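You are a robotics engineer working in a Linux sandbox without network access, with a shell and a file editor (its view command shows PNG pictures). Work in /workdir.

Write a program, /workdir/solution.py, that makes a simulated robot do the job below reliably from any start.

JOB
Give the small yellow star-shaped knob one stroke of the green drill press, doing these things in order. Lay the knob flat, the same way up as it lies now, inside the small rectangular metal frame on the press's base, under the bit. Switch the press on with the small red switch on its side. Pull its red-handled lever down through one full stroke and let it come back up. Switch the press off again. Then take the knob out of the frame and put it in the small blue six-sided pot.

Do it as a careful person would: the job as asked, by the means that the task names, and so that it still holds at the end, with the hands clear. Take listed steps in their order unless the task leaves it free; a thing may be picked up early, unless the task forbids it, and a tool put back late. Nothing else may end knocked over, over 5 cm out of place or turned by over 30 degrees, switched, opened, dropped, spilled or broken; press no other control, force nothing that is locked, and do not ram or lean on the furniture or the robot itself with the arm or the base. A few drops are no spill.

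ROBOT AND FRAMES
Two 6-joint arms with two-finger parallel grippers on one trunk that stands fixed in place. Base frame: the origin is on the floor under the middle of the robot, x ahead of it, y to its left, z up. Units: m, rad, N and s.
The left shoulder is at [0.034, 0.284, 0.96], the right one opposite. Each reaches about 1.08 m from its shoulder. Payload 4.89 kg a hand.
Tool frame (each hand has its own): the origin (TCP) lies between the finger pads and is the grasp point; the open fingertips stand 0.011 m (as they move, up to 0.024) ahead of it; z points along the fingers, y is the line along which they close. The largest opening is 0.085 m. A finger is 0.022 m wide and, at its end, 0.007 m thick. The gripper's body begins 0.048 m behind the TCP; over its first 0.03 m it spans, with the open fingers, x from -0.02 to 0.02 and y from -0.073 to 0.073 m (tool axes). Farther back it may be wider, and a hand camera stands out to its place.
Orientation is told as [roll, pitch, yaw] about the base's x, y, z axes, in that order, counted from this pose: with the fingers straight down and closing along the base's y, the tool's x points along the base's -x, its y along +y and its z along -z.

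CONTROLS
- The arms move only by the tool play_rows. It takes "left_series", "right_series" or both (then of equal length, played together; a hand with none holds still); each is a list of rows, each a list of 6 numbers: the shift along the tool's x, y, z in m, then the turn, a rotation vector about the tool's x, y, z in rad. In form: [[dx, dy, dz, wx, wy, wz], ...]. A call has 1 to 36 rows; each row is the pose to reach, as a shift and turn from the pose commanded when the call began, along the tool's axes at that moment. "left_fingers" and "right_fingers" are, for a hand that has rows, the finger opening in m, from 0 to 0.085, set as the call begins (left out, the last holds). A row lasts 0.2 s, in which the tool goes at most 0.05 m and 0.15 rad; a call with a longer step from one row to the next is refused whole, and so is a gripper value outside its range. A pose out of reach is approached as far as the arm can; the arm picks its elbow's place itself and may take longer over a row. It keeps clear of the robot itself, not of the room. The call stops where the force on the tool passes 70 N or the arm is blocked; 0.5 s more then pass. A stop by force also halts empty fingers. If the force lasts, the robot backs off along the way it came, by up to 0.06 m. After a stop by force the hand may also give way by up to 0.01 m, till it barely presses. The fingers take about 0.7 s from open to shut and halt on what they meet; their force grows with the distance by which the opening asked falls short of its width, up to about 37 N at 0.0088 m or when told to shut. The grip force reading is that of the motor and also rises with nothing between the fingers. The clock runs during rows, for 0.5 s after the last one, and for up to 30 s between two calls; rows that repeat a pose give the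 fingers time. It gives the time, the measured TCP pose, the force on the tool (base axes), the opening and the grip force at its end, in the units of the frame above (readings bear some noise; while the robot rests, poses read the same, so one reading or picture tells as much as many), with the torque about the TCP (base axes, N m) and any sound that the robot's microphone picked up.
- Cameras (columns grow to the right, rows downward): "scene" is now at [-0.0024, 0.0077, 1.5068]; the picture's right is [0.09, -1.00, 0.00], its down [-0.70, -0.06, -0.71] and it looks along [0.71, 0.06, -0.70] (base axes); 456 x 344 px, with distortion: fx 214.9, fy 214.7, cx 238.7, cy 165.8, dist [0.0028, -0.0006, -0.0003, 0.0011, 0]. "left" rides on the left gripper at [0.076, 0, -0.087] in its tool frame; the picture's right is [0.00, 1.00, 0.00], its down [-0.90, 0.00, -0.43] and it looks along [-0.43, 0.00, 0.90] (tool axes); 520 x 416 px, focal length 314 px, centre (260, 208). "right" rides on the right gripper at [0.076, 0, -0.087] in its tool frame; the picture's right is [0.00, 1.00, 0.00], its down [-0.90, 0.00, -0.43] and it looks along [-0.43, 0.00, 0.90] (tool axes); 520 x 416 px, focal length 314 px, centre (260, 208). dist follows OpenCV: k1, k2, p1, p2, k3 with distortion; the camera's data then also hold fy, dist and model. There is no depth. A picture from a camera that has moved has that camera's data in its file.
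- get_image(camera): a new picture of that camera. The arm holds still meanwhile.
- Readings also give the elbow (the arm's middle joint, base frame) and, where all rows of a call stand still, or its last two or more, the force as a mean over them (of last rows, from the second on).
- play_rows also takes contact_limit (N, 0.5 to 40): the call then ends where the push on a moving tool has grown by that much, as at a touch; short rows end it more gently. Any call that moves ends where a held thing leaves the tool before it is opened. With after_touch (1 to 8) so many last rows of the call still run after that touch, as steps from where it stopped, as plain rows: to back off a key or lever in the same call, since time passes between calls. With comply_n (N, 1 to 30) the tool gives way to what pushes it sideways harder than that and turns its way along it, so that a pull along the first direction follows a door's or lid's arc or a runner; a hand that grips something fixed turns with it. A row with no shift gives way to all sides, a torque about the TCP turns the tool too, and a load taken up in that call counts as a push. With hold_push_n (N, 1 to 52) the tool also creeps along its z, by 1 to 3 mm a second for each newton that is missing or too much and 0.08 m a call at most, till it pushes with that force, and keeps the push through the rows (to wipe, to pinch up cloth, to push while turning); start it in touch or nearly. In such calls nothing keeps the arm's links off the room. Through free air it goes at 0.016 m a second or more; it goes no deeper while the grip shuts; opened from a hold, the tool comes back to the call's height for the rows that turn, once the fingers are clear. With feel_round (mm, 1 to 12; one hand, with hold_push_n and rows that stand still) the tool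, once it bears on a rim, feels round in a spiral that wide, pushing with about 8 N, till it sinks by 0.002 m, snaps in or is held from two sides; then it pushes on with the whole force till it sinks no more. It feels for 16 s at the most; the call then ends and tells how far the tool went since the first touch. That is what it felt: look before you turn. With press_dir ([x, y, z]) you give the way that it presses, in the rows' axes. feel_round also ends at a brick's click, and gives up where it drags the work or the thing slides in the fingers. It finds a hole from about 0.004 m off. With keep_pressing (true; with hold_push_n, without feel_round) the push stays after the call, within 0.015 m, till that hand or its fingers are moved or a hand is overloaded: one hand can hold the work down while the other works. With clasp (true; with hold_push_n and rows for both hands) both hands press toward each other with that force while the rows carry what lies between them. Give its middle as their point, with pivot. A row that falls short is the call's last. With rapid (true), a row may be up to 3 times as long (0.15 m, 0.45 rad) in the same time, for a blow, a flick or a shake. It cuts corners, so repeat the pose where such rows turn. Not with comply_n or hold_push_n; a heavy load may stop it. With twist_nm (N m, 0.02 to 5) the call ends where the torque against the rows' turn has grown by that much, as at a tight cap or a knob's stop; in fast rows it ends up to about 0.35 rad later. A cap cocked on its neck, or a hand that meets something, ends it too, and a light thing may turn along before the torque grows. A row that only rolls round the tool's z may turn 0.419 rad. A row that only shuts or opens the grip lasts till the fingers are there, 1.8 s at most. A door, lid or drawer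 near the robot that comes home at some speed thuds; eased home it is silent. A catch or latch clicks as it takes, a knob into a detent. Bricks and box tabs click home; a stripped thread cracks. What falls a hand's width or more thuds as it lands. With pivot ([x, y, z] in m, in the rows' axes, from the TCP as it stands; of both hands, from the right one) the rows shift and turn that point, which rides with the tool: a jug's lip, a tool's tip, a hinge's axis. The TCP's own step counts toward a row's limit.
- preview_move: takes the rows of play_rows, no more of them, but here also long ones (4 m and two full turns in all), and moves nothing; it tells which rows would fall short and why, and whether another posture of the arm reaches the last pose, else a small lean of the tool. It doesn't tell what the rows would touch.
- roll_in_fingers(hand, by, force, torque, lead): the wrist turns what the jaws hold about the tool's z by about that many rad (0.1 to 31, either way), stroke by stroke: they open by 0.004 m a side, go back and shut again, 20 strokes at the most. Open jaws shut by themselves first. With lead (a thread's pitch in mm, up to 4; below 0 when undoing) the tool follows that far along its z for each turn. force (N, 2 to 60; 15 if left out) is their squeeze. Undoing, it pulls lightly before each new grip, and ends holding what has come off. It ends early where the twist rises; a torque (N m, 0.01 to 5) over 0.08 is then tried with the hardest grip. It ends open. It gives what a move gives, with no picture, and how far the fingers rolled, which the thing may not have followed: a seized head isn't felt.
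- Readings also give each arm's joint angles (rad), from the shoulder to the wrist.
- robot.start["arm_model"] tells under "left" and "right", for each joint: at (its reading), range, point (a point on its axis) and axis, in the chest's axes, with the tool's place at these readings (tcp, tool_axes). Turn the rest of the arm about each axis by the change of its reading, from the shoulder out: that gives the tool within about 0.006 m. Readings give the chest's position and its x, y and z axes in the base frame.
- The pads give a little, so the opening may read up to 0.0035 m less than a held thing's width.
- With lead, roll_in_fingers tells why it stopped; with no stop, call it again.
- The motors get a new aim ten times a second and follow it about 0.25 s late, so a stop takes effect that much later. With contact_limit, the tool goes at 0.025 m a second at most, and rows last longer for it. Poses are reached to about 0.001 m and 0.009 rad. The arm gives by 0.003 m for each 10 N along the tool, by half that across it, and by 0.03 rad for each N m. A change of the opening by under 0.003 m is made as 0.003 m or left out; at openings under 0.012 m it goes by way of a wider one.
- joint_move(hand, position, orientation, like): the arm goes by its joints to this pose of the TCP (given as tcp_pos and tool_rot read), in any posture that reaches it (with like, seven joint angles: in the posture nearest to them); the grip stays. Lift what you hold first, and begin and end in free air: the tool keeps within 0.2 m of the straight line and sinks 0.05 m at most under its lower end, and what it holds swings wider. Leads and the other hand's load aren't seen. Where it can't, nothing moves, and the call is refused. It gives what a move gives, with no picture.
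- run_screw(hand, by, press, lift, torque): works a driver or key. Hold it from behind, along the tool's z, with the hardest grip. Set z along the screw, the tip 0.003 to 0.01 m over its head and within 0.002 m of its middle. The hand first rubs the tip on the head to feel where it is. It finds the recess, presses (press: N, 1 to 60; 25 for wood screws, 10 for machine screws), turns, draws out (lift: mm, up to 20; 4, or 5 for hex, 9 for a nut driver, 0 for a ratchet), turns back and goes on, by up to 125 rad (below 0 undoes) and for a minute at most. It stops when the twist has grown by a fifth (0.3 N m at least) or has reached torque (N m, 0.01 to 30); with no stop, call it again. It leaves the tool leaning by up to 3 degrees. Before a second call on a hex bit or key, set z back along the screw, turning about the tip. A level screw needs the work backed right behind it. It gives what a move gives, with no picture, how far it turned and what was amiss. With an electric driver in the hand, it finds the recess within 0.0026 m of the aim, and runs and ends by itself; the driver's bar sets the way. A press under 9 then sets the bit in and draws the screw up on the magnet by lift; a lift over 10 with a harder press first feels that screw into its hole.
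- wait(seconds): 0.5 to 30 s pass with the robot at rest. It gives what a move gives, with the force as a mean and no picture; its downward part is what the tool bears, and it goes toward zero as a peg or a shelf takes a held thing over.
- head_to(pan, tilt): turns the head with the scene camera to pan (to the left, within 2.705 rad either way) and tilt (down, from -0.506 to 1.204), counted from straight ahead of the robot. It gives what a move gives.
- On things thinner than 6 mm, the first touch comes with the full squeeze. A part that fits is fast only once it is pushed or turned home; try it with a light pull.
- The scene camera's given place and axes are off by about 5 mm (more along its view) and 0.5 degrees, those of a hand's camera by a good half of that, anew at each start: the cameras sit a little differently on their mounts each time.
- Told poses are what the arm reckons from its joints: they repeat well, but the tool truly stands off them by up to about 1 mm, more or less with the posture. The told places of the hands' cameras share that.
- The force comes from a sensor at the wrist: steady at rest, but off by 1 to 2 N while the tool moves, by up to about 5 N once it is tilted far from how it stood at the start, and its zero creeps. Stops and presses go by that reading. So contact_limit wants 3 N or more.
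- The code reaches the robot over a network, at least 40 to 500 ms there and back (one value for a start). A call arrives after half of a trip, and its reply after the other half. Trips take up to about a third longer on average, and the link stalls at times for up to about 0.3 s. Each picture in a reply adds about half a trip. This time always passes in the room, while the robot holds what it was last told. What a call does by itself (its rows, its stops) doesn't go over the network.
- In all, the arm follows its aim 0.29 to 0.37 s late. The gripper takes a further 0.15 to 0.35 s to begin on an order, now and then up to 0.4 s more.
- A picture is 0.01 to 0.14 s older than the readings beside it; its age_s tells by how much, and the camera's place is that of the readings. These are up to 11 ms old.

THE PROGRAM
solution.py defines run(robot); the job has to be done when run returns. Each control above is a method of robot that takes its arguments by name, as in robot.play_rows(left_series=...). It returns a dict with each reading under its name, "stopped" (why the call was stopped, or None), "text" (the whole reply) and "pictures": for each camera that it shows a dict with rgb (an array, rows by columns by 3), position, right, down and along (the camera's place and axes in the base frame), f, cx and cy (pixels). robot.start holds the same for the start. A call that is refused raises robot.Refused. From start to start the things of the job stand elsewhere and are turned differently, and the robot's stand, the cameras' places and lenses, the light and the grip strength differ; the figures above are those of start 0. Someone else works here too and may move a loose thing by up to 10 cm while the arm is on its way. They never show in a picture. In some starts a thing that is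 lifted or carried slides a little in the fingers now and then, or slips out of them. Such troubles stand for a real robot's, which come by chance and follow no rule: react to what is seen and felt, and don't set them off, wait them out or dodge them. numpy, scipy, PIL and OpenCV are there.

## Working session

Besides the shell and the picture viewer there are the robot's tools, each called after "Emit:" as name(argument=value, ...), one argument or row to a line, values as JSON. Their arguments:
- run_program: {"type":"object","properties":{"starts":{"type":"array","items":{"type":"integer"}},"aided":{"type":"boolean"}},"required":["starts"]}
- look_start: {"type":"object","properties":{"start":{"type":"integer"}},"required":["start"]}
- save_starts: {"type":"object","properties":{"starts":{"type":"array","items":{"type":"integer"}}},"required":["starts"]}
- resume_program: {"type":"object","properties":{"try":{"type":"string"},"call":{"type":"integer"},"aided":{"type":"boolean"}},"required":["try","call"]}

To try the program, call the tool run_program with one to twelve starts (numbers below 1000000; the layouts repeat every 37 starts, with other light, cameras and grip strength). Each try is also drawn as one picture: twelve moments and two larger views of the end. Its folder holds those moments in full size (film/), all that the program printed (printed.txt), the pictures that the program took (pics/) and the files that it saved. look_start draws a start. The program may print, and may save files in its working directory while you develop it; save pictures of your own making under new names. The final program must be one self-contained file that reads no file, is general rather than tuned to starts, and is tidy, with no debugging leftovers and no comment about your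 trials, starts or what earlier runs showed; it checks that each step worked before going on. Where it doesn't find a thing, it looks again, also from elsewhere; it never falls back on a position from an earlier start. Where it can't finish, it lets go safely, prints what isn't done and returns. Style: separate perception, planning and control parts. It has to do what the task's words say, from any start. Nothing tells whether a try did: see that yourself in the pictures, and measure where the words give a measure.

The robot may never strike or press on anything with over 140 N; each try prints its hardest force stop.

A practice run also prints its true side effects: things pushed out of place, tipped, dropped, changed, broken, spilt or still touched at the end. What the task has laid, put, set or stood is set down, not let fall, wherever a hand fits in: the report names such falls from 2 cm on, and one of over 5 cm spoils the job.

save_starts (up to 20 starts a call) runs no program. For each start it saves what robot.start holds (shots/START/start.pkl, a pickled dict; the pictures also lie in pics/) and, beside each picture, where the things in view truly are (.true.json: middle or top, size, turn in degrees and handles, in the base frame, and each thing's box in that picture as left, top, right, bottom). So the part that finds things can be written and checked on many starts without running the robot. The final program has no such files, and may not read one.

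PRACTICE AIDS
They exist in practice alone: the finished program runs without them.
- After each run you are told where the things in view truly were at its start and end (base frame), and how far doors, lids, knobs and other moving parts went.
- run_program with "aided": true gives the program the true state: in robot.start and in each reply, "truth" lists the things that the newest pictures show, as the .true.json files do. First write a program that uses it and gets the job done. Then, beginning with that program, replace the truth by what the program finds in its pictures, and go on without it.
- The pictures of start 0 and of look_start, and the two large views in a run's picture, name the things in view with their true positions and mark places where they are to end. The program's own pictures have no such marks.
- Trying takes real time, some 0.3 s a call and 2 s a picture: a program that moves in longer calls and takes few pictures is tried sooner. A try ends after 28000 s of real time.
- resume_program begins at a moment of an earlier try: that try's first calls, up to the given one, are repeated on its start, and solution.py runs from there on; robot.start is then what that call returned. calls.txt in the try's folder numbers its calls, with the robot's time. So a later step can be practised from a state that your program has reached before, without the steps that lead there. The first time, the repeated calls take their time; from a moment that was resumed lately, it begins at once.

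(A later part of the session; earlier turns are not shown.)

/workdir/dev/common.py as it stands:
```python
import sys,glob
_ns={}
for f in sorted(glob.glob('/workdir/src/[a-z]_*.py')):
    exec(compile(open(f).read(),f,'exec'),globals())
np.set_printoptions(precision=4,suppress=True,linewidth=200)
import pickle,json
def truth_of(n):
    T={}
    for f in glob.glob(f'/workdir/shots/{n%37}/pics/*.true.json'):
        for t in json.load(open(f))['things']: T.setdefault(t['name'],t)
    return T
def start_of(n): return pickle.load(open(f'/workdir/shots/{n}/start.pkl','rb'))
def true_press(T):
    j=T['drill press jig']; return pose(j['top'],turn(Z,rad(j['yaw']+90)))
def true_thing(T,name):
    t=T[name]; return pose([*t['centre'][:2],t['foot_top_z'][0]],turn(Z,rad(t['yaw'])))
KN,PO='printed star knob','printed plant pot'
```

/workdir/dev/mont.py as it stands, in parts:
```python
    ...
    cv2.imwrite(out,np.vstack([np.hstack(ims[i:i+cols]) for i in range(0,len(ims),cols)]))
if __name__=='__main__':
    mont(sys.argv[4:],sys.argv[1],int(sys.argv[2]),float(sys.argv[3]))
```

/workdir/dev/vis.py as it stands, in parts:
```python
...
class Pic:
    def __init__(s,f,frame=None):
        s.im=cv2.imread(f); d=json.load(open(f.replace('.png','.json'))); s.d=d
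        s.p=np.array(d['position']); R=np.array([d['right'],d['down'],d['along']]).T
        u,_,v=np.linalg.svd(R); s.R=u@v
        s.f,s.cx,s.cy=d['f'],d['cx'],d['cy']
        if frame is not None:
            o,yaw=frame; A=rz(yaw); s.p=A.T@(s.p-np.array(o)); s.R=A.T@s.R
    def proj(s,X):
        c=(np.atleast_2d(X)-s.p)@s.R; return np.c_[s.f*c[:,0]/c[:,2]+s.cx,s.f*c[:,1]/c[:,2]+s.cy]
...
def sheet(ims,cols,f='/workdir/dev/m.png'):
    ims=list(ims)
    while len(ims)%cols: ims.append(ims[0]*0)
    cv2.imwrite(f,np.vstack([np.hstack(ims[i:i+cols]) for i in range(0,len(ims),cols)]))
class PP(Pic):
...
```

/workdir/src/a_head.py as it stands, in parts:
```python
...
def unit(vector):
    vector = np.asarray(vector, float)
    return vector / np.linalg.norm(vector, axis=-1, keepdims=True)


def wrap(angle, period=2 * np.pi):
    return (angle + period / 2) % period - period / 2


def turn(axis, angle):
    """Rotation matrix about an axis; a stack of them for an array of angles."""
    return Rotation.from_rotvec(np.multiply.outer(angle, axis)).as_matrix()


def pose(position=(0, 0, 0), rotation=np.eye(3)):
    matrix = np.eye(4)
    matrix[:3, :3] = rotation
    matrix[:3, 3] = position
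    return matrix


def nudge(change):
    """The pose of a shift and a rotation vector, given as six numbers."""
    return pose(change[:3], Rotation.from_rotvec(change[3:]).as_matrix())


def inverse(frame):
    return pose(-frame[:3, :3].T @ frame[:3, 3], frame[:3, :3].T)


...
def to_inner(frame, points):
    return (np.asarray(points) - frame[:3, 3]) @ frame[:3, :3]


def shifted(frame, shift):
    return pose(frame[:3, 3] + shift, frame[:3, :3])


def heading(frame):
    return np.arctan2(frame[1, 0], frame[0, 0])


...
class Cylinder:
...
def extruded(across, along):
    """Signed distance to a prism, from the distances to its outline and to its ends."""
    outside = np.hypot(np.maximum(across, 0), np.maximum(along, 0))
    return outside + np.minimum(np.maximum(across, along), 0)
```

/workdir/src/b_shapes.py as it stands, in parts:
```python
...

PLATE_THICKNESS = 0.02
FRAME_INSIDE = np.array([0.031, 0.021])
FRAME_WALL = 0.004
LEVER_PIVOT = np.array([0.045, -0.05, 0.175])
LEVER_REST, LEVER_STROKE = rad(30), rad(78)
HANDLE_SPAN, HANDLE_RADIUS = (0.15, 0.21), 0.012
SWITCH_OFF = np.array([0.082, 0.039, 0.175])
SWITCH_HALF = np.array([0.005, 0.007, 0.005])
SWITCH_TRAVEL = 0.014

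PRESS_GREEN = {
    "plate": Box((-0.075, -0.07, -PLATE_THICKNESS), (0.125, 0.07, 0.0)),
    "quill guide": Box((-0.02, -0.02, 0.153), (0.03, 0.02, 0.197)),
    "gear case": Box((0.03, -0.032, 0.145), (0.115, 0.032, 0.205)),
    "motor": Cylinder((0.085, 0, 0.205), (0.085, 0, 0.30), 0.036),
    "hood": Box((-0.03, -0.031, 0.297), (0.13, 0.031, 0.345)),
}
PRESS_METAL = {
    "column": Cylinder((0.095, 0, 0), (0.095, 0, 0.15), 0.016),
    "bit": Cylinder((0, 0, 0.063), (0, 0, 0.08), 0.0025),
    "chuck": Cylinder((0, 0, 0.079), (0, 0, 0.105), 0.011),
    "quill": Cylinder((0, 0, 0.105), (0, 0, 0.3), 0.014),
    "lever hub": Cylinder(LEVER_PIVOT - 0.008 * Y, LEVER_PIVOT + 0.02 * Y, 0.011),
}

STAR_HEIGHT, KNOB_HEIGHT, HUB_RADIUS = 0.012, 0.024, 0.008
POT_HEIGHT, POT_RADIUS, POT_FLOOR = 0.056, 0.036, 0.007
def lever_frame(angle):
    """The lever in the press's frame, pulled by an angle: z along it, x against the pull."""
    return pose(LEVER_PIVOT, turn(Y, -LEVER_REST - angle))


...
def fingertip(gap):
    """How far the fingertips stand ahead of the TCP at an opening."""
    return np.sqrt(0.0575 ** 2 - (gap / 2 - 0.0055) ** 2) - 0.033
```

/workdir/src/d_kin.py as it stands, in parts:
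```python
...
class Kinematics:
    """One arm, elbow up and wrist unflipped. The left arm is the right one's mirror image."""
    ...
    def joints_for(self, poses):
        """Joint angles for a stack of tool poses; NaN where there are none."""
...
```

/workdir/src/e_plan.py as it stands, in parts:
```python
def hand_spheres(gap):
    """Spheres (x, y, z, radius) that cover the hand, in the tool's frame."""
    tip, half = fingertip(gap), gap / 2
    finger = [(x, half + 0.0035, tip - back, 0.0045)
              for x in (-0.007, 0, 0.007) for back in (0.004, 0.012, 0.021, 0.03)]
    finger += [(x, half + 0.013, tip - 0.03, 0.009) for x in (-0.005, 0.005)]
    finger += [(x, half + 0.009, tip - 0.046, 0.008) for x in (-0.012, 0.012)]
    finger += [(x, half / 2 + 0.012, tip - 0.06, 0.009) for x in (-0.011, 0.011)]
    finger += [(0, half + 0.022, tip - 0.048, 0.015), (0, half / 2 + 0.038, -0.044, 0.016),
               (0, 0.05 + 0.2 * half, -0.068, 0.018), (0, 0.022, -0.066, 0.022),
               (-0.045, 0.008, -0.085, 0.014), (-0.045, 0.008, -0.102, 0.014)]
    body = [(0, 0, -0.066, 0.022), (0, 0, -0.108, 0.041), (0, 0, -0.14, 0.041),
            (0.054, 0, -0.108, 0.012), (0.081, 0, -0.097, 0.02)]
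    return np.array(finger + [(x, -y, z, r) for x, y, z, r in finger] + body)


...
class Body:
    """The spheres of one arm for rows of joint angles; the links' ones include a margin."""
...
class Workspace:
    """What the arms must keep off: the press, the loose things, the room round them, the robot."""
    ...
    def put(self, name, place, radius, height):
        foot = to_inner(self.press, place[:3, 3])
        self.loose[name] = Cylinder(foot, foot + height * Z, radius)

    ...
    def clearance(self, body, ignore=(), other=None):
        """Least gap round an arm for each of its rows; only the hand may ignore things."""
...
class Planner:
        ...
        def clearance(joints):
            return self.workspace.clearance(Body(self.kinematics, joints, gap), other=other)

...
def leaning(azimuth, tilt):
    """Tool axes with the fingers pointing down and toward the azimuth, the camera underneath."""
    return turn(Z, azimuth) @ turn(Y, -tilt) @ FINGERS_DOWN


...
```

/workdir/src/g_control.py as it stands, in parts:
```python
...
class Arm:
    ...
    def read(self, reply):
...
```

View /workdir/dev/m.png

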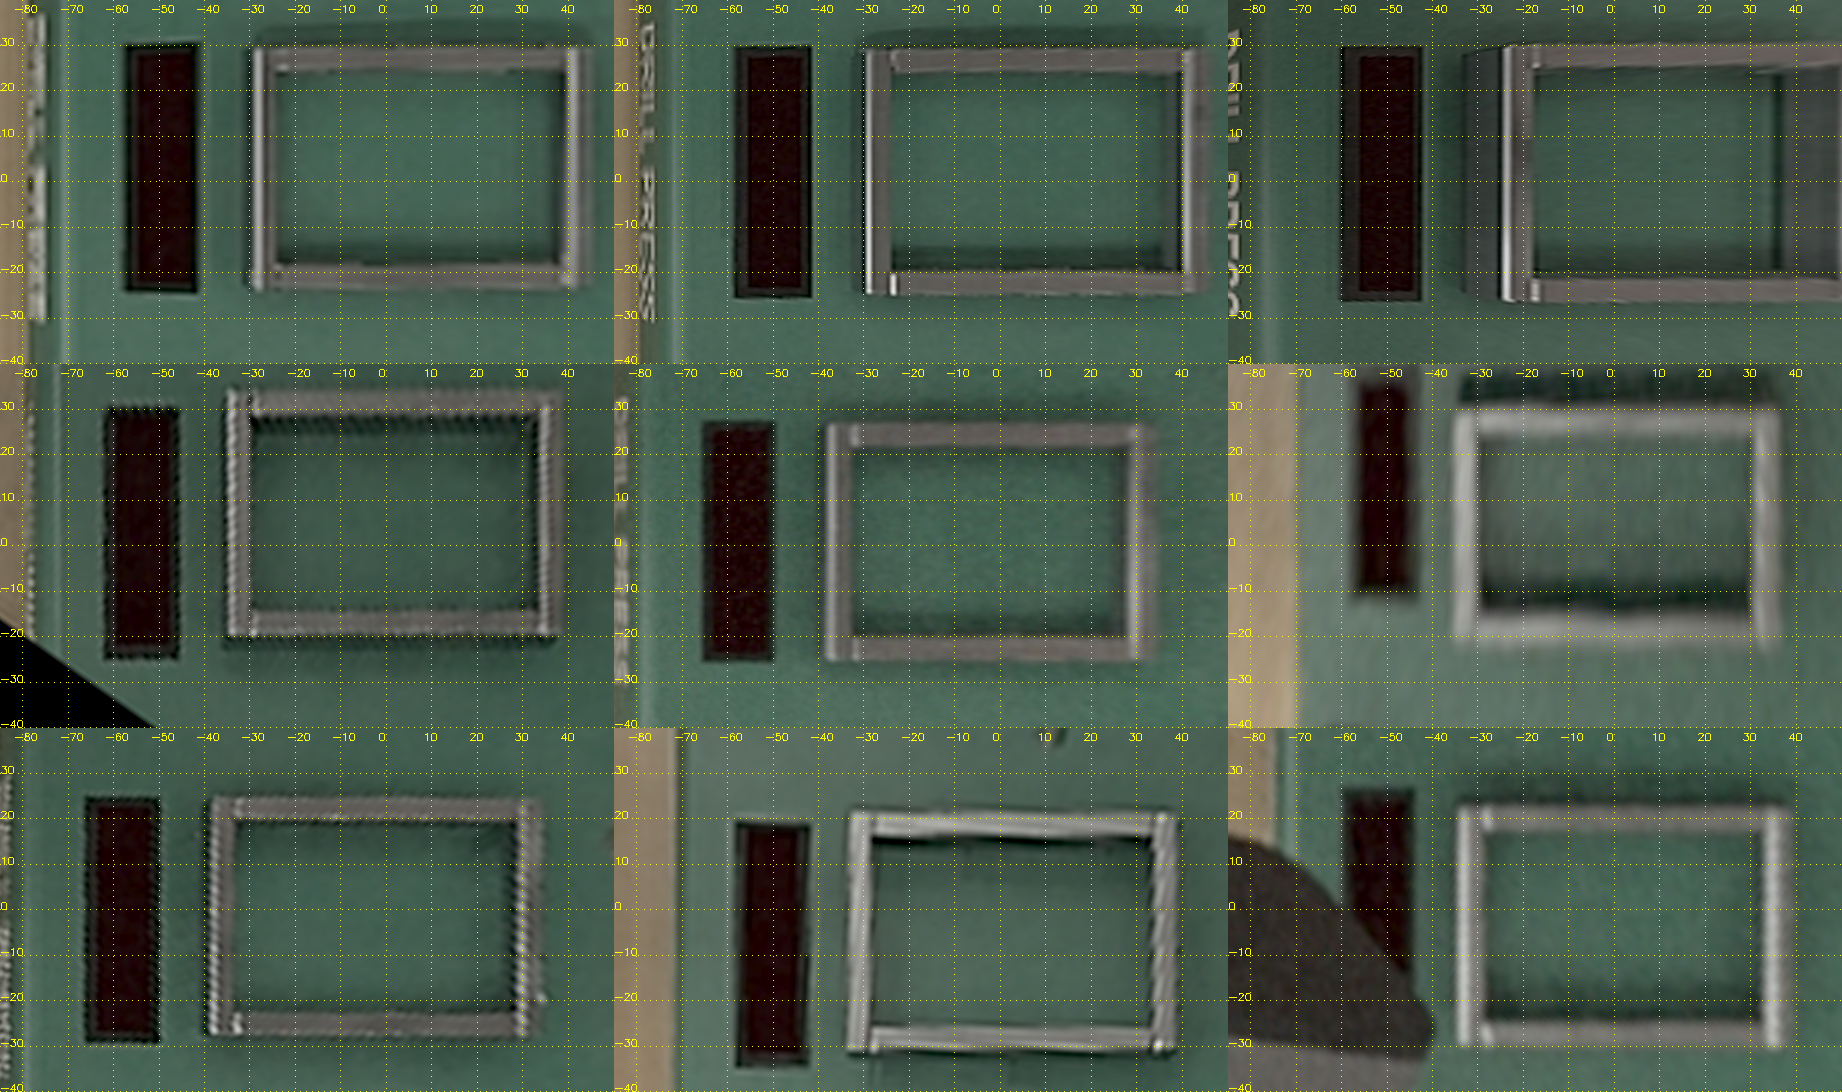

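```bash
cd /workdir; cat > dev/ba0.py <<'E'
from common import *
from scipy.ndimage import gaussian_filter1d, map_coordinates
class V:
    def __init__(s,pic,tool=None,side='right'):
        s.rgb=pic['rgb'].astype(np.float32); R=np.array([pic['right'],pic['down'],pic['along']]).T
        s.told=pose(pic['position'],Rotation.from_matrix(R).as_matrix()); s.f,s.c=pic['f'],np.array([pic['cx'],pic['cy']])-0.5; s.tool=tool; s.side=side
    def project(s,cam,P): c=to_inner(cam,P); return s.f*c[...,:2]/c[...,2:]+s.c
    def sample(s,ch,uv): return map_coordinates(ch,[uv[...,1],uv[...,0]],order=1,cval=np.nan)
def feats(hx,hy,h,dx,dz):
    F=[]
    for sg in(-1,1):
        for a in (-0.022,-0.011,0,0.011,0.022): F.append(((a,sg*hy,h),Y,0.0025,0))
        for a in (-0.012,0,0.012): F.append(((sg*hx,a,h),X,0.0025,0))
    for a in (-0.018,-0.006,0.006,0.018): F.append(((dx,a,dz),X,0.008,1))
    for a in (-0.003,0.003): F.append(((dx+a,0,dz),Y,0.027,1))
    return F
G0=np.array([0.0335,0.0235,0.005,-0.055,0.0005])
def measure(v,cam,G,reach):
    out=[]
    for i,(c,n,w,kind) in enumerate(feats(*G)):
        t=np.arange(-reach-w-0.003,reach+w+0.003,0.0001); a=np.cross(n,Z)
        P=np.array(c)+t[:,None,None]*n+np.linspace(-0.004,0.004,9)[:,None]*a*(0.5 if w>0.02 else 1)
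        uv=v.project(cam,P); pr=v.sample(v.rgb[...,0] if kind==0 else -v.rgb[...,1],uv).mean(1)
        if np.isnan(pr).any(): continue
        W=int(round(w/1e-4)); k=np.r_[-np.ones(25)/50,np.ones(2*W+1)/(2*W+1),-np.ones(25)/50]
        r=np.convolve(pr,k,'valid'); j=int(r.argmax())+W+25
        if r.max()<12: continue
        lev=np.median(pr[j-W+5:j+W-4]); e=[]
        for sg in(-1,1):
            seg=pr[j+sg*np.arange(W-15,W+26)]; mid=(lev+seg[25:].min())/2
            b=np.nonzero((seg[:-1]>=mid)&(seg[1:]<mid))[0]
            if len(b): b=b[-1]; e.append(j+sg*(W-15+b+(seg[b]-mid)/(seg[b]-seg[b+1])))
        if len(e)<2: continue
        tt=t[0]+np.mean(e)*1e-4
        out.append((i,v.project(cam,np.array(c)+tt*n),(e[1]-e[0])*0.1))
    return out
def fit(views,P0,usetool=False,free=True,sv=(0.0004,0.0012),truthP=False,log=True):
    nv=len(views); x=np.zeros(4+12+5+6*nv)
    def cams(x):
        P=P0@nudge(np.r_[x[:3],0,0,x[3]])
        return [inverse(P)@(v.tool@CAMERA_MOUNT if usetool else v.told)@nudge(x[21+6*i:27+6*i])@nudge(x[4:10] if v.side=='right' else x[10:16]) for i,v in enumerate(views)]
    for reach in (0.012,0.006,0.003,0.002):
        M=[measure(v,c,G0+x[16:21],reach) for v,c in zip(views,cams(x))]
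        def res(x,raw=False):
            F=feats(*(G0+x[16:21])); C=np.array([f[0] for f in F]);N=np.array([f[1] for f in F]); r=[]
            for v,cam,m in zip(views,cams(x),M):
                if not m: r.append(np.zeros(0)); continue
                i=[a[0] for a in m]; uv=np.array([a[1] for a in m])
                p=v.project(cam,C[i]); d=unit(v.project(cam,C[i]+0.001*np.cross(N[i],Z))-p)
                r.append(((uv-p)[:,0]*d[:,1]-(uv-p)[:,1]*d[:,0]))
            if raw: return r
            r=np.concatenate(r)/0.25; r=r/np.sqrt(1+(r/2)**2)**0.5
            return np.r_[r,x[:4]/(1e-5 if truthP else 0.05),x[4:16]/np.tile([0.003]*3+[0.005]*3,2),x[16:21]/(0.002 if free and reach<0.005 else 1e-6),x[21:]/np.tile([sv[0]]*3+[sv[1]]*3,nv)]
        s=least_squares(res,x,x_scale=0.001); x=s.x
    if log:
        print('cost',s.cost,'press',x[:4]*1000,'\nR',x[4:10]*1000,'\nL',x[10:16]*1000,'\nG',(G0+x[16:21])*1000)
        for i,(r,m) in enumerate(zip(res(x,True),M)): print(i,len(r),'rms %.2f'%r.std(),np.round(x[21+6*i:27+6*i]*1000,1),np.round(np.median([a[2] for a in m if a[0]<16]),1),np.round([a[2] for a in m if a[0] in(17,20)],1))
    return x,cams(x)
def loadpng(f):
    d=json.load(open(f.replace('.png','.json'))); d['rgb']=cv2.imread(f)[...,::-1]; return d
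if __name__=='__main__':
    P=true_press(truth_of(35)); vs=[]
    for n in ('p01_right_v','p02_right_v','p03_right_v','p04_right_v','p05_right_v','p06_right_v','p10_left_v','p11_left_v','p18_left_f'):
        D=pickle.load(open(f'../runs/005_start35/{n}.pkl','rb')); vs.append(V(D['pic'],D['tool'],n.split('_')[1]))
    fit(vs,P,False);fit(vs,P,True)
    for n in ('004_right','009_right','013_right','016_right','018_right','021_right','026_right','033_left','036_left','043_left'):
        vs.append(V(loadpng(f'../runs/003_start35/pics/{n}.png'),None,n.split('_')[1]))
    x,c=fit(vs,P); pickle.dump(x,open('cal35.pkl','wb'))
E
cd dev; time python3 ba0.py
```

```text
cost 23.735753922728126 press [-0.1547  1.0567  0.7407 -0.4404] 
R [-0.2788 -3.7317  3.4678  2.0189 -3.7607  0.5471] 
L [-0.2207  2.1813 -0.9085 -3.7516  0.9725 -2.5809] 
G [ 33.3686  23.5934   5.2709 -52.421    0.2295]
0 21 rms 0.13 [-0.1  0.   0.1  0.3 -0.5 -0.1] 5.0 [16.3 54.3]
1 22 rms 0.09 [-0.  -0.1 -0.1  0.3 -0.  -0.1] 5.1 [16.9 54.8]
2 22 rms 0.11 [ 0.1  0.2  0.2 -0.8  0.  -0.2] 4.6 [17.7 54.8]
3 19 rms 0.13 [-0.1  0.  -0.2 -0.6 -0.4 -0. ] 4.7 [17.  54.4]
4 22 rms 0.07 [-0.  -0.2  0.1  0.6  0.   0.1] 5.0 [16.6 55. ]
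5 7 rms 0.03 [ 0.2 -0.1 -0.   0.3  0.6  0.4] 4.6 []
6 22 rms 0.11 [ 0.1  0.2  0.1 -0.5 -0.1  0.2] 5.1 [16.3 54.5]
7 21 rms 0.08 [ 0.   0.  -0.  -0.3  0.1 -0.1] 5.8 [14.9]
8 22 rms 0.20 [-0.1 -0.2 -0.1  0.6 -0.  -0.2] 5.5 [14.8 53.2]
cost 22.917667180687598 press [-0.47   -0.2873  0.1216  0.9553] 
R [-0.2397 -4.4761  3.705   0.6598 -3.7174  0.6835] 
L [-1.8806  1.2326 -0.313  -4.3573  3.0552 -1.4421] 
G [ 33.4143  23.6029   5.2715 -52.4812   0.228 ]
0 22 rms 0.12 [-0.1 -0.   0.1  0.4 -0.4 -0.1] 5.0 [16.3 54.3]
1 22 rms 0.09 [-0.  -0.1 -0.2  0.3  0.1 -0.2] 5.1 [16.9 54.8]
2 22 rms 0.10 [ 0.   0.1  0.2 -0.5 -0.2 -0. ] 4.6 [17.7 54.7]
3 19 rms 0.16 [-0.  -0.1 -0.2  0.2 -0.2  0.1] 4.7 [17.  54.4]
4 22 rms 0.06 [ 0.   0.   0.1 -0.2  0.2  0. ] 5.0 [16.6 55. ]
5 7 rms 0.02 [ 0.1  0.   0.  -0.1  0.4  0.2] 4.6 []
6 22 rms 0.12 [-0.1  0.1  0.  -0.5 -0.4  0.2] 5.1 [16.3 54.5]
7 21 rms 0.07 [ 0.1  0.   0.  -0.2  0.2 -0. ] 5.9 [14.9]
8 22 rms 0.19 [ 0.  -0.1 -0.1  0.5  0.3 -0.3] 5.6 [14.8 53.3]
cost 64.1328374426432 press [-0.5098  1.1091  1.0302 -3.3994] 
R [ 0.4638 -3.6419  3.9414  1.7365 -6.0109  1.6475] 
L [-0.0759  1.9341 -0.8815 -3.2355 -2.0044  0.2129] 
G [ 33.3304  23.5135   5.2516 -52.2825   0.2488]
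0 21 rms 0.12 [-0.1 -0.1  0.1  0.7 -0.2 -0. ] 5.0 [16.2 54.2]
1 22 rms 0.09 [-0.1 -0.2 -0.3  0.5 -0.3  0. ] 5.0 [16.9 54.6]
2 22 rms 0.12 [-0.1  0.2  0.1 -1.  -0.3 -0.1] 4.6 [17.6 54.5]
3 19 rms 0.13 [-0.1 -0.1 -0.2 -0.1 -0.5 -0. ] 4.6 [17.  54.3]
4 22 rms 0.08 [ 0.1 -0.3  0.1  1.1  0.3  0.2] 5.0 [16.6 54.9]
5 7 rms 0.03 [ 0.3 -0.2 -0.1  0.8  0.8  0.5] 4.6 []
6 22 rms 0.13 [ 0.5  0.3  0.2 -0.9  0.9  0.1] 5.1 [16.3 54.4]
7 21 rms 0.09 [ 0.1  0.3  0.2 -1.4  0.4 -0.2] 5.9 [14.9]
8 22 rms 0.18 [ 0.3 -0.1 -0.2  0.6  1.8 -0.4] 5.5 [14.8 53.1]
9 21 rms 0.12 [-0.1 -0.1 -0.   0.3 -0.5 -0.1] 4.8 [16.  54.3]
10 21 rms 0.15 [ 0.1  0.  -0.1  0.1  0.5 -0.2] 4.9 [16.5 54.3]
11 22 rms 0.07 [ 0.2  0.2  0.  -0.7  0.3 -0.2] 5.0 [16.7 54.4]
12 21 rms 0.08 [ 0.1  0.   0.1 -0.3  0.1 -0. ] 5.0 [16.6 54.7]
13 22 rms 0.07 [-0.   0.1  0.1 -0.2 -0.3  0.1] 5.0 [16.5 54.5]
14 22 rms 0.14 [-0.1  0.   0.2  0.2 -0.5  0.4] 4.6 [16.3 54.5]
15 20 rms 0.14 [-0.   0.5  0.2 -1.5  0.1 -0.4] 5.0 [54.7]
16 22 rms 0.21 [-0.2  0.1 -0.1 -0.6 -1.2  0.1] 5.5 [14.6 52.7]
17 22 rms 0.18 [-0.2 -0.3  0.   1.5 -1.1  0.3] 5.3 [15.1 53.1]
18 22 rms 0.12 [-0.3 -0.2 -0.1  0.6 -0.9  0.1] 5.1 [15.4 53.1]
real	0m32.535s
user	0m53.554s
sys	0m0.104s
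```

```bash
cd /workdir/dev; cat > shp.py <<'E'
from common import *
import vis
CAL={'right':np.array([-0.2397,-4.4761,3.705,0.6598,-3.7174,0.6835])/1000,'left':np.array([-1.8806,1.2326,-0.313,-4.3573,3.0552,-1.4421])/1000}
P=true_press(truth_of(35))
def g(n,fr=P):
    p=vis.PP('../runs/005_start35/'+n+'.pkl'); c=inverse(fr)@p.D['tool']@CAMERA_MOUNT@nudge(CAL[n.split('_')[1]]); p.p,p.R=c[:3,3],c[:3,:3]; return p
def contour(p,mask,near,rad_):
    uv=p.proj(near)[0]; n,l,st,ce=cv2.connectedComponentsWithStats(mask.astype(np.uint8))
    i=1+np.argmin(np.linalg.norm(ce[1:]-uv,axis=1)+1000*(st[1:,4]<30))
    m=cv2.resize(cv2.GaussianBlur((l==i).astype(np.float32),(0,0),0.7),None,fx=4,fy=4)>0.5
    c=max(cv2.findContours(m.astype(np.uint8),cv2.RETR_EXTERNAL,cv2.CHAIN_APPROX_NONE)[0],key=len)[::4,0]
    uv=(c+0.5)/4; d=unit(np.c_[(uv-[p.cx,p.cy])/p.f,np.ones(len(uv))]@p.R.T)
    t=(np.array(near)-p.p)@d.T
    return p.p+(t[:,None]+np.linspace(-rad_,rad_,160))[...,None]*d[:,None]
if __name__=='__main__':
    k=to_inner(P,true_thing(truth_of(35),KN)[:3,3]);print(k)
    R=[]
    for n in('p07_right_k','p08_right_k','p09_right_k'):
        p=g(n);b,gr,r=p.im.astype(float).transpose(2,0,1); R.append(contour(p,(b<0.38*gr)&(gr>0.6*r),k+[0,0,0.012],0.03))
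    R=np.vstack(R)
    def res(x):
        q=R-x[:3];a=np.arctan2(q[...,1],q[...,0])-x[3];rr=np.hypot(q[...,0],q[...,1])
        return np.minimum(extruded(rr-x[4]-x[5]*np.cos(5*a)-x[9]*np.cos(10*a),abs(q[...,2]-x[6]/2)-x[6]/2),extruded(rr-x[7],abs(q[...,2]-x[8]/2)-x[8]/2)).min(1)*1000
    s=least_squares(res,[*k,0,0.018,0.003,0.012,0.008,0.024,0],x_scale=[.001]*3+[.05]+[.001]*6,loss='soft_l1',f_scale=0.3);print(s.x*1000,s.fun.std())
    k=to_inner(P,true_thing(truth_of(35),PO)[:3,3]);print(k)
    R=[]
    for n in('p14_left_p','p15_left_p','p01_right_v','p04_right_v'):
        p=g(n);b,gr,r=p.im.astype(float).transpose(2,0,1); R.append(contour(p,(b>1.3*gr)&(b>1.6*r),k+[0,0,0.03],0.06))
    R=np.vstack(R)
    def res(x):
        q=R-x[:3];a=wrap(np.arctan2(q[...,1],q[...,0])-x[3]-np.pi/6,np.pi/3);rr=np.hypot(q[...,0],q[...,1])*np.cos(a)
        return extruded(rr-(x[4]+(x[5]-x[4])*q[...,2]/x[6]),abs(q[...,2]-x[6]/2)-x[6]/2).min(1)*1000
    s=least_squares(res,[*k,rad(-22),0.022,0.031,0.056],x_scale=[.001]*3+[.05]+[.001]*3,loss='soft_l1',f_scale=0.3);print(s.x*1000,s.fun.std())
    rect=vis.rect
    Q=P@pose(s.x[:3],turn(Z,s.x[3]))
    a=rect(g('p14_left_p',Q),(0,0,0.056),(1,0,0),(0,1,0),(-0.045,0.045),(-0.045,0.045),res=0.0002,st=0.01,gamma=0.45)
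    b=rect(g('p14_left_p',Q),(0,0,0.006),(1,0,0),(0,1,0),(-0.045,0.045),(-0.045,0.045),res=0.0002,st=0.01,gamma=0.35)
    c=rect(g('p12_left_v'),(0,0.046,0),(1,0,0),(0,0,1),(0.03,0.12),(0.13,0.22),res=0.0002,st=0.01)
    d=rect(g('p04_right_v'),(0.077,0,0),(0,1,0),(0,0,1),(-0.01,0.08),(0.13,0.22),res=0.0002,st=0.01)
    e=rect(g('p05_right_v'),(0,-0.05,0),(1,0,0),(0,0,1),(-0.09,0.045),(0.25,0.385),res=0.0003,st=0.01)
    f=rect(g('p01_right_v'),(0,0,0),(1,0,0),(0,1,0),(-0.1,0.125),(-0.1125,0.1125),res=0.0005,st=0.02)
    h=rect(g('p04_right_v'),(0,0,0),(0,1,0),(0,0,1),(-0.0675,0.0675),(0.05,0.185),res=0.0003,st=0.01)
    i=rect(g('p11_left_v'),(0,0.02,0),(1,0,0),(0,0,1),(-0.07,0.155),(0.135,0.36),res=0.0005,st=0.02)
    vis.sheet([cv2.resize(x,(450,450)) for x in(a,b,c,d,e,f,h,i)],4)
E
python3 shp.py
```

```text
[ 0.07  -0.133 -0.02 ]
[  70.1108 -133.4137  -19.9817   18.385    17.8831    2.562    10.9101    7.8395   22.5978    0.0816] 0.3496462352945133
[-0.017  0.135 -0.02 ]
[-17.4992 134.4    -22.4659 129.9481  17.972   30.9206  58.1726] 1.1727845934581689
```

View /workdir/dev/m.png

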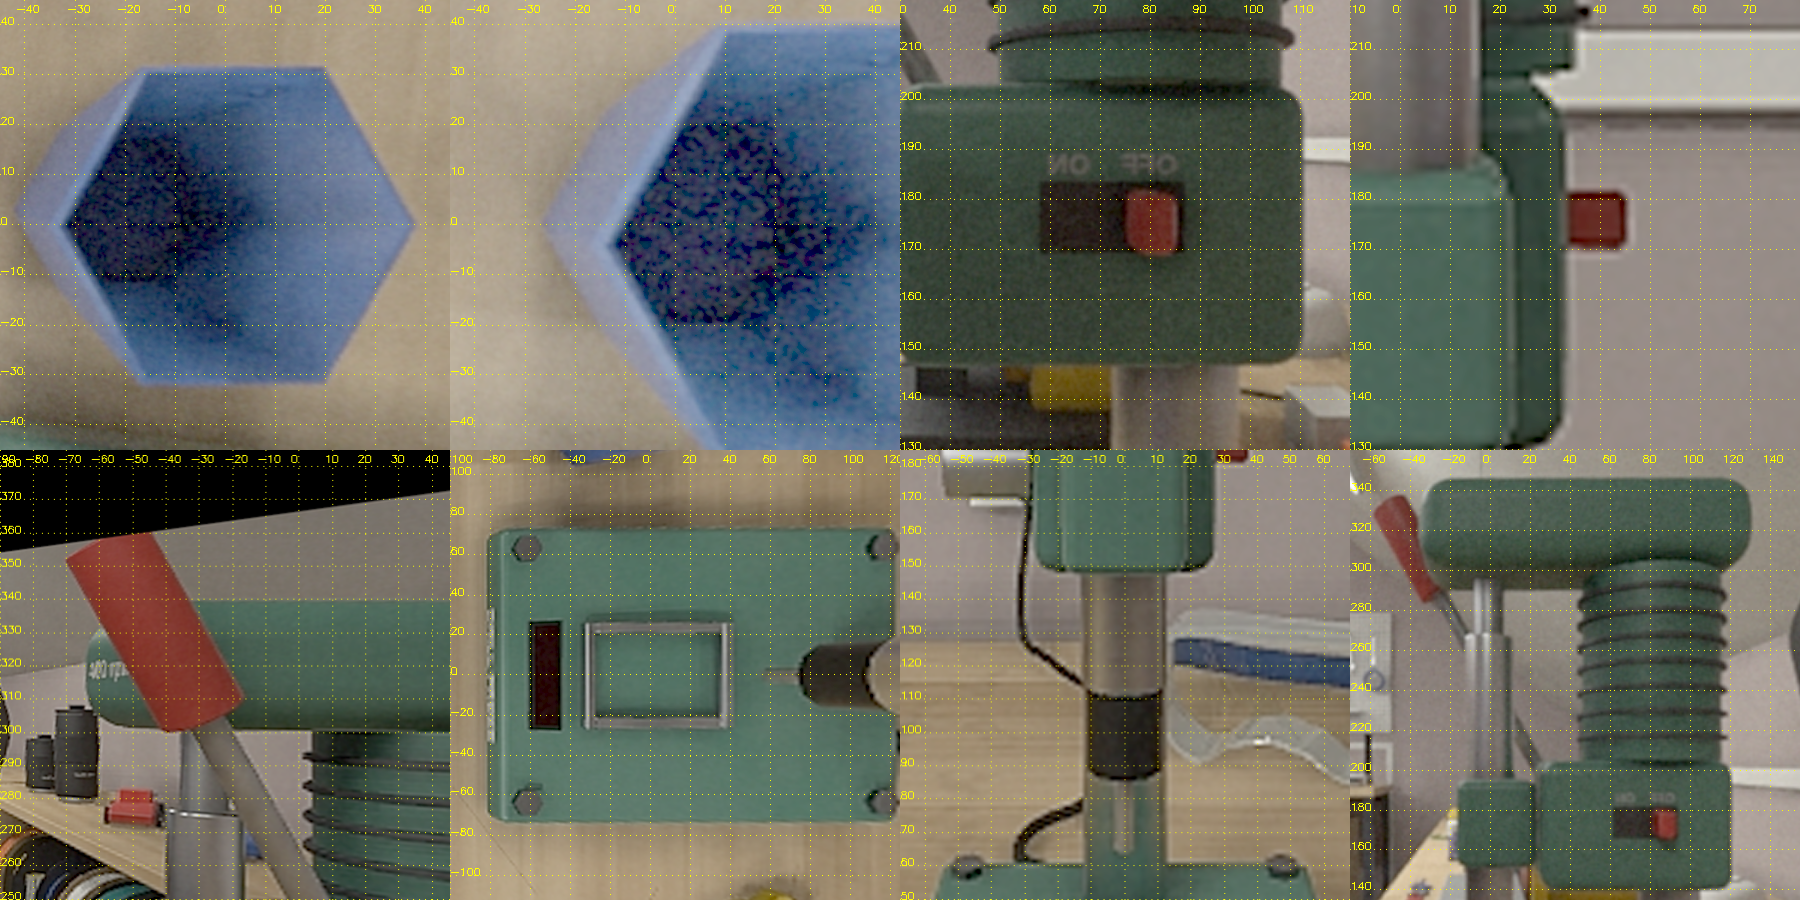

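```bash
cd /workdir; python3 - <<'E'
s=open('src/b_shapes.py').read()
old=s[s.index("PLATE_THICKNESS = "):s.index("STAR_HEIGHT,")]
new='''PLATE_THICKNESS = 0.02
FRAME_INSIDE = np.array([0.031, 0.021])
FRAME_WALL = 0.005
LEVER_PIVOT = np.array([0.045, -0.05, 0.175])
LEVER_REST, LEVER_STROKE = rad(30), rad(78)
HANDLE_SPAN, HANDLE_RADIUS = (0.15, 0.21), 0.013
SWITCH_OFF = np.array([0.082, 0.039, 0.175])
SWITCH_HALF = np.array([0.005, 0.007, 0.006])
SWITCH_TRAVEL = 0.014

PRESS_GREEN = {
    "plate": Box((-0.073, -0.072, -PLATE_THICKNESS), (0.128, 0.072, 0.0)),
    "quill guide": Box((-0.018, -0.018, 0.15), (0.026, 0.018, 0.19)),
    "gear case": Box((0.026, -0.032, 0.145), (0.118, 0.032, 0.205)),
    "motor": Cylinder((0.08, 0, 0.205), (0.08, 0, 0.3), 0.035),
    "hood": Box((-0.033, -0.033, 0.296), (0.13, 0.033, 0.345)),
}
PRESS_METAL = {
    "column": Cylinder((0.093, 0, 0), (0.093, 0, 0.15), 0.016),
    "bit": Cylinder((0, 0, 0.064), (0, 0, 0.088), 0.002),
    "chuck": Cylinder((0, 0, 0.087), (0, 0, 0.113), 0.011),
    "quill": Cylinder((0, 0, 0.113), (0, 0, 0.3), 0.0125),
    "lever hub": Cylinder(LEVER_PIVOT - 0.011 * Y, LEVER_PIVOT + 0.02 * Y, 0.013),
}

'''
open('src/b_shapes.py','w').write(s.replace(old,new))
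s=open('src/e_plan.py').read()
old=s[s.index("    finger = [(x, half + 0.0035"):s.index("    return np.array(finger +")]
new='''    finger = [(x, half + 0.0035, tip - back, 0.0045)
              for x in (-0.007, 0, 0.007) for back in (0.004, 0.012, 0.021, 0.032)]
    finger += [(0, half + 0.008, tip - back, 0.007) for back in (0.012, 0.023, 0.034)]
    finger += [(x, half + 0.01, tip - 0.048, 0.008) for x in (-0.012, 0.012)]
    finger += [(x, 0.6 * half + 0.012, tip - 0.062, 0.009) for x in (-0.011, 0.011)]
    finger += [(0, half + 0.022, tip - 0.053, 0.014), (0, half / 2 + 0.041, -0.05, 0.016),
               (0, 0.052 + 0.15 * half, -0.07, 0.017), (0, 0.022, -0.068, 0.022), (0, 0.025, -0.092, 0.021),
               (-0.044, 0.008, -0.097, 0.013), (-0.044, 0.008, -0.115, 0.013)]
    body = [(0, 0, -0.068, 0.022), (0, 0, -0.122, 0.041), (0, 0, -0.15, 0.041),
            (0.054, 0, -0.12, 0.012), (0.081, 0, -0.102, 0.019)]
'''
open('src/e_plan.py','w').write(s.replace(old,new))
E
cat > dev/feas.py <<'E'
from common import *
import collections
def lever_pose(a,swing,lean,flip):
    R=turn(Z,swing)@turn(X,-lean)@np.array([[0,1,0],[0,0,1],[1,0,0]])@turn(Z,np.pi*flip)
    return lever_frame(a)@pose([0,0,0.187],R)@pose([0,0,-0.013])
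def ev(K,W,poses,gap,ignore=()):
    q=K.joints_for(np.array(poses))
    if np.isnan(q).any() or (len(q)>1 and np.abs(np.diff(q,axis=0)).max()>0.8): return -1,None
    B=Body(K,q,gap)
    return W.clearance(B,ignore).min(),q
print(lever_pose(0,rad(30),rad(0),0)[:3,:3], lever_pose(0,0,rad(30),0)[:3,:3])
seen=set();cnt=collections.Counter()
for n in range(37):
    T=truth_of(n);P=true_press(T);s=start_of(n)
    key=tuple(np.round(P[:2,3],2))+(round(heading(P),2),)
    if key in seen: continue
    seen.add(key)
    W=Workspace(P);W.put('pot',P@pose([-0.13,-0.05,-0.02]),POT_RADIUS,POT_HEIGHT)
    print(n,np.array(key))
    for h in('right','left'):
        K=Kinematics(s,h)
        res=[]
        if h=='right':
         for s0,s1,l0,l1,flip in itertools.product((-20,0,20,40),(0,25,45),(0,20,40,60,80),(0,20,40,60),(0,1)):
            t=np.linspace(0,1,8)
            c,q=ev(K,W,[P@lever_pose(LEVER_STROKE*u,rad(s0+(s1-s0)*u),rad(l0+(l1-l0)*u),flip) for u in t],0.032,('handle','rod'))
            if c>0.001: res.append((s0,s1,l0,l1,flip,round(c*1000))); cnt[res[-1][:5]]+=1
        res.sort(key=lambda r:abs(r[0])+abs(r[1])+0.3*abs(r[2]-r[3]))
        sw=[]
        for tilt in (75,60,50,40,30):
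          for az in (-90,-75,-105,-60):
            for flip in(0,1):
              R=leaning(rad(az),rad(tilt))@turn(Z,np.pi*flip)
              G=pose(SWITCH_OFF+[0,-0.003,0],R)@pose([0,0,-fingertip(0.016)]); G=shifted(G,Y*(0.011*abs(R[1,0])+0.015*abs(R[1,1])))
              c,q=ev(K,W,[P@G,P@G@pose([0,0,-0.06])],0.016,('switch',))
              if c>0.0: sw.append((tilt,az,flip))
        print('   ',h,'lever',len(res),res[:3],'switch',len(sw),sw[:3])
print(cnt.most_common(12))
E
cd dev; time python3 feas.py
```

```text
[[-0.5    0.75  -0.433]
 [ 0.     0.5    0.866]
 [ 0.866  0.433 -0.25 ]] [[-0.433  0.866  0.25 ]
 [ 0.5    0.     0.866]
 [ 0.75   0.5   -0.433]]
0 [0.61 0.07 0.79]
    right lever 64 [(0, 0, 0, 0, 0, 6), (0, 0, 0, 0, 1, 6), (0, 0, 20, 20, 0, 6)] switch 16 [(60, -90, 0), (60, -90, 1), (60, -75, 0)]
    left lever 0 [] switch 23 [(75, -75, 0), (75, -60, 0), (60, -90, 0)]
1 [ 0.68 -0.08  0.  ]
    right lever 39 [(0, 25, 40, 20, 0, 3), (0, 25, 40, 20, 1, 3), (0, 25, 60, 20, 0, 3)] switch 2 [(30, -75, 0), (30, -60, 0)]
    left lever 0 [] switch 32 [(75, -75, 0), (75, -75, 1), (75, -60, 0)]
3 [0.68 0.07 0.79]
    right lever 40 [(0, 0, 20, 20, 0, 6), (0, 0, 20, 0, 0, 6), (0, 0, 40, 0, 0, 3)] switch 14 [(75, -60, 0), (75, -60, 1), (60, -75, 0)]
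    left lever 0 [] switch 23 [(75, -75, 0), (75, -60, 0), (60, -90, 0)]
4 [ 0.48 -0.08  0.  ]
    right lever 0 [] switch 17 [(60, -90, 0), (60, -90, 1), (60, -75, 0)]
    left lever 0 [] switch 32 [(75, -75, 0), (75, -75, 1), (75, -60, 0)]
5 [0.61 0.   0.79]
    right lever 65 [(0, 0, 0, 0, 0, 6), (0, 0, 0, 0, 1, 6), (0, 0, 20, 20, 0, 6)] switch 25 [(75, -60, 0), (75, -60, 1), (60, -90, 0)]
    left lever 0 [] switch 19 [(75, -75, 0), (75, -60, 0), (60, -75, 0)]
6 [0.72 0.04 0.79]
    right lever 30 [(0, 0, 40, 20, 0, 3), (0, 0, 40, 0, 0, 3), (0, 0, 60, 0, 0, 3)] switch 20 [(75, -60, 0), (75, -60, 1), (60, -90, 0)]
    left lever 0 [] switch 19 [(75, -75, 0), (75, -60, 0), (60, -75, 0)]
7 [0.65 0.11 0.79]
    right lever 59 [(0, 0, 20, 20, 0, 6), (0, 0, 20, 0, 0, 6), (0, 0, 40, 0, 0, 3)] switch 13 [(75, -60, 0), (75, -60, 1), (60, -75, 0)]
    left lever 0 [] switch 28 [(75, -90, 0), (75, -90, 1), (75, -75, 0)]
8 [ 0.54 -0.03  0.  ]
    right lever 28 [(0, 25, 40, 20, 0, 3), (0, 25, 40, 20, 1, 3), (0, 25, 60, 20, 0, 3)] switch 10 [(50, -75, 0), (50, -75, 1), (40, -90, 0)]
    left lever 0 [] switch 30 [(75, -60, 0), (75, -60, 1), (60, -90, 0)]
11 [ 0.82 -0.07  0.79]
    right lever 19 [(0, 25, 60, 20, 0, 3), (0, 25, 60, 0, 0, 3), (0, 25, 80, 20, 0, 4)] switch 25 [(75, -75, 0), (75, -75, 1), (75, -60, 0)]
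    left lever 0 [] switch 17 [(75, -60, 0), (60, -75, 0), (60, -60, 0)]
12 [0.75 0.07 0.79]
    right lever 32 [(0, 25, 40, 20, 0, 3), (0, 25, 40, 0, 0, 3), (0, 25, 60, 20, 0, 3)] switch 15 [(75, -60, 0), (75, -60, 1), (60, -75, 0)]
    left lever 0 [] switch 21 [(75, -75, 0), (75, -60, 0), (60, -75, 0)]
15 [0.68 0.   0.79]
    right lever 52 [(0, 0, 20, 20, 0, 6), (0, 0, 20, 0, 0, 6), (0, 0, 40, 20, 0, 3)] switch 22 [(75, -60, 0), (75, -60, 1), (60, -90, 0)]
    left lever 0 [] switch 19 [(75, -75, 0), (75, -60, 0), (60, -75, 0)]
16 [0.38 0.02 0.  ]
    right lever 0 [] switch 21 [(60, -75, 0), (60, -75, 1), (60, -60, 0)]
    left lever 0 [] switch 30 [(75, -60, 0), (75, -60, 1), (60, -90, 0)]
18 [0.78 0.02 0.  ]
    right lever 113 [(0, 25, 20, 20, 0, 6), (0, 25, 20, 20, 1, 6), (0, 25, 40, 40, 0, 3)] switch 0 []
    left lever 0 [] switch 27 [(75, -60, 0), (75, -60, 1), (60, -90, 0)]
19 [0.72 0.11 0.79]
    right lever 39 [(0, 0, 40, 0, 0, 3), (0, 25, 40, 20, 0, 3), (0, 25, 80, 60, 0, 4)] switch 13 [(75, -60, 0), (75, -60, 1), (60, -75, 0)]
    left lever 0 [] switch 24 [(75, -75, 0), (75, -75, 1), (75, -60, 0)]
20 [0.54 0.07 0.79]
    right lever 55 [(0, 0, 0, 0, 0, 6), (0, 0, 0, 0, 1, 6), (0, 0, 20, 20, 0, 6)] switch 14 [(60, -90, 0), (60, -75, 0), (60, -75, 1)]
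    left lever 0 [] switch 23 [(75, -75, 0), (75, -60, 0), (60, -90, 0)]
27 [ 0.54 -0.43  0.  ]
    right lever 127 [(0, 0, 0, 0, 0, 6), (0, 0, 0, 0, 1, 6), (0, 0, 20, 20, 0, 6)] switch 17 [(60, -90, 0), (60, -75, 0), (60, -75, 1)]
    left lever 0 [] switch 25 [(75, -75, 0), (75, -75, 1), (75, -60, 0)]
28 [ 0.84 -0.13  0.  ]
    right lever 63 [(0, 25, 40, 40, 0, 3), (0, 25, 40, 40, 1, 3), (0, 25, 40, 20, 0, 3)] switch 0 []
    left lever 0 [] switch 19 [(75, -75, 0), (75, -75, 1), (75, -60, 0)]
35 [ 0.64 -0.03  0.  ]
    right lever 46 [(0, 25, 40, 20, 0, 3), (0, 25, 40, 20, 1, 3), (0, 25, 60, 20, 0, 3)] switch 2 [(30, -75, 0), (30, -60, 0)]
    left lever 0 [] switch 30 [(75, -60, 0), (75, -60, 1), (60, -90, 0)]
[((-20, 45, 40, 20, 0), 16), ((-20, 45, 60, 0, 0), 16), ((-20, 45, 60, 20, 0), 16), ((-20, 45, 80, 0, 0), 16), ((-20, 45, 80, 20, 0), 16), ((0, 25, 60, 20, 0), 16), ((0, 45, 60, 0, 0), 16), ((0, 45, 60, 20, 0), 16), ((0, 45, 80, 0, 0), 16), ((0, 45, 80, 20, 0), 16), ((0, 25, 40, 20, 0), 15), ((0, 45, 40, 0, 0), 15)]
real	0m7.650s
user	0m7.776s
sys	0m0.044s
```

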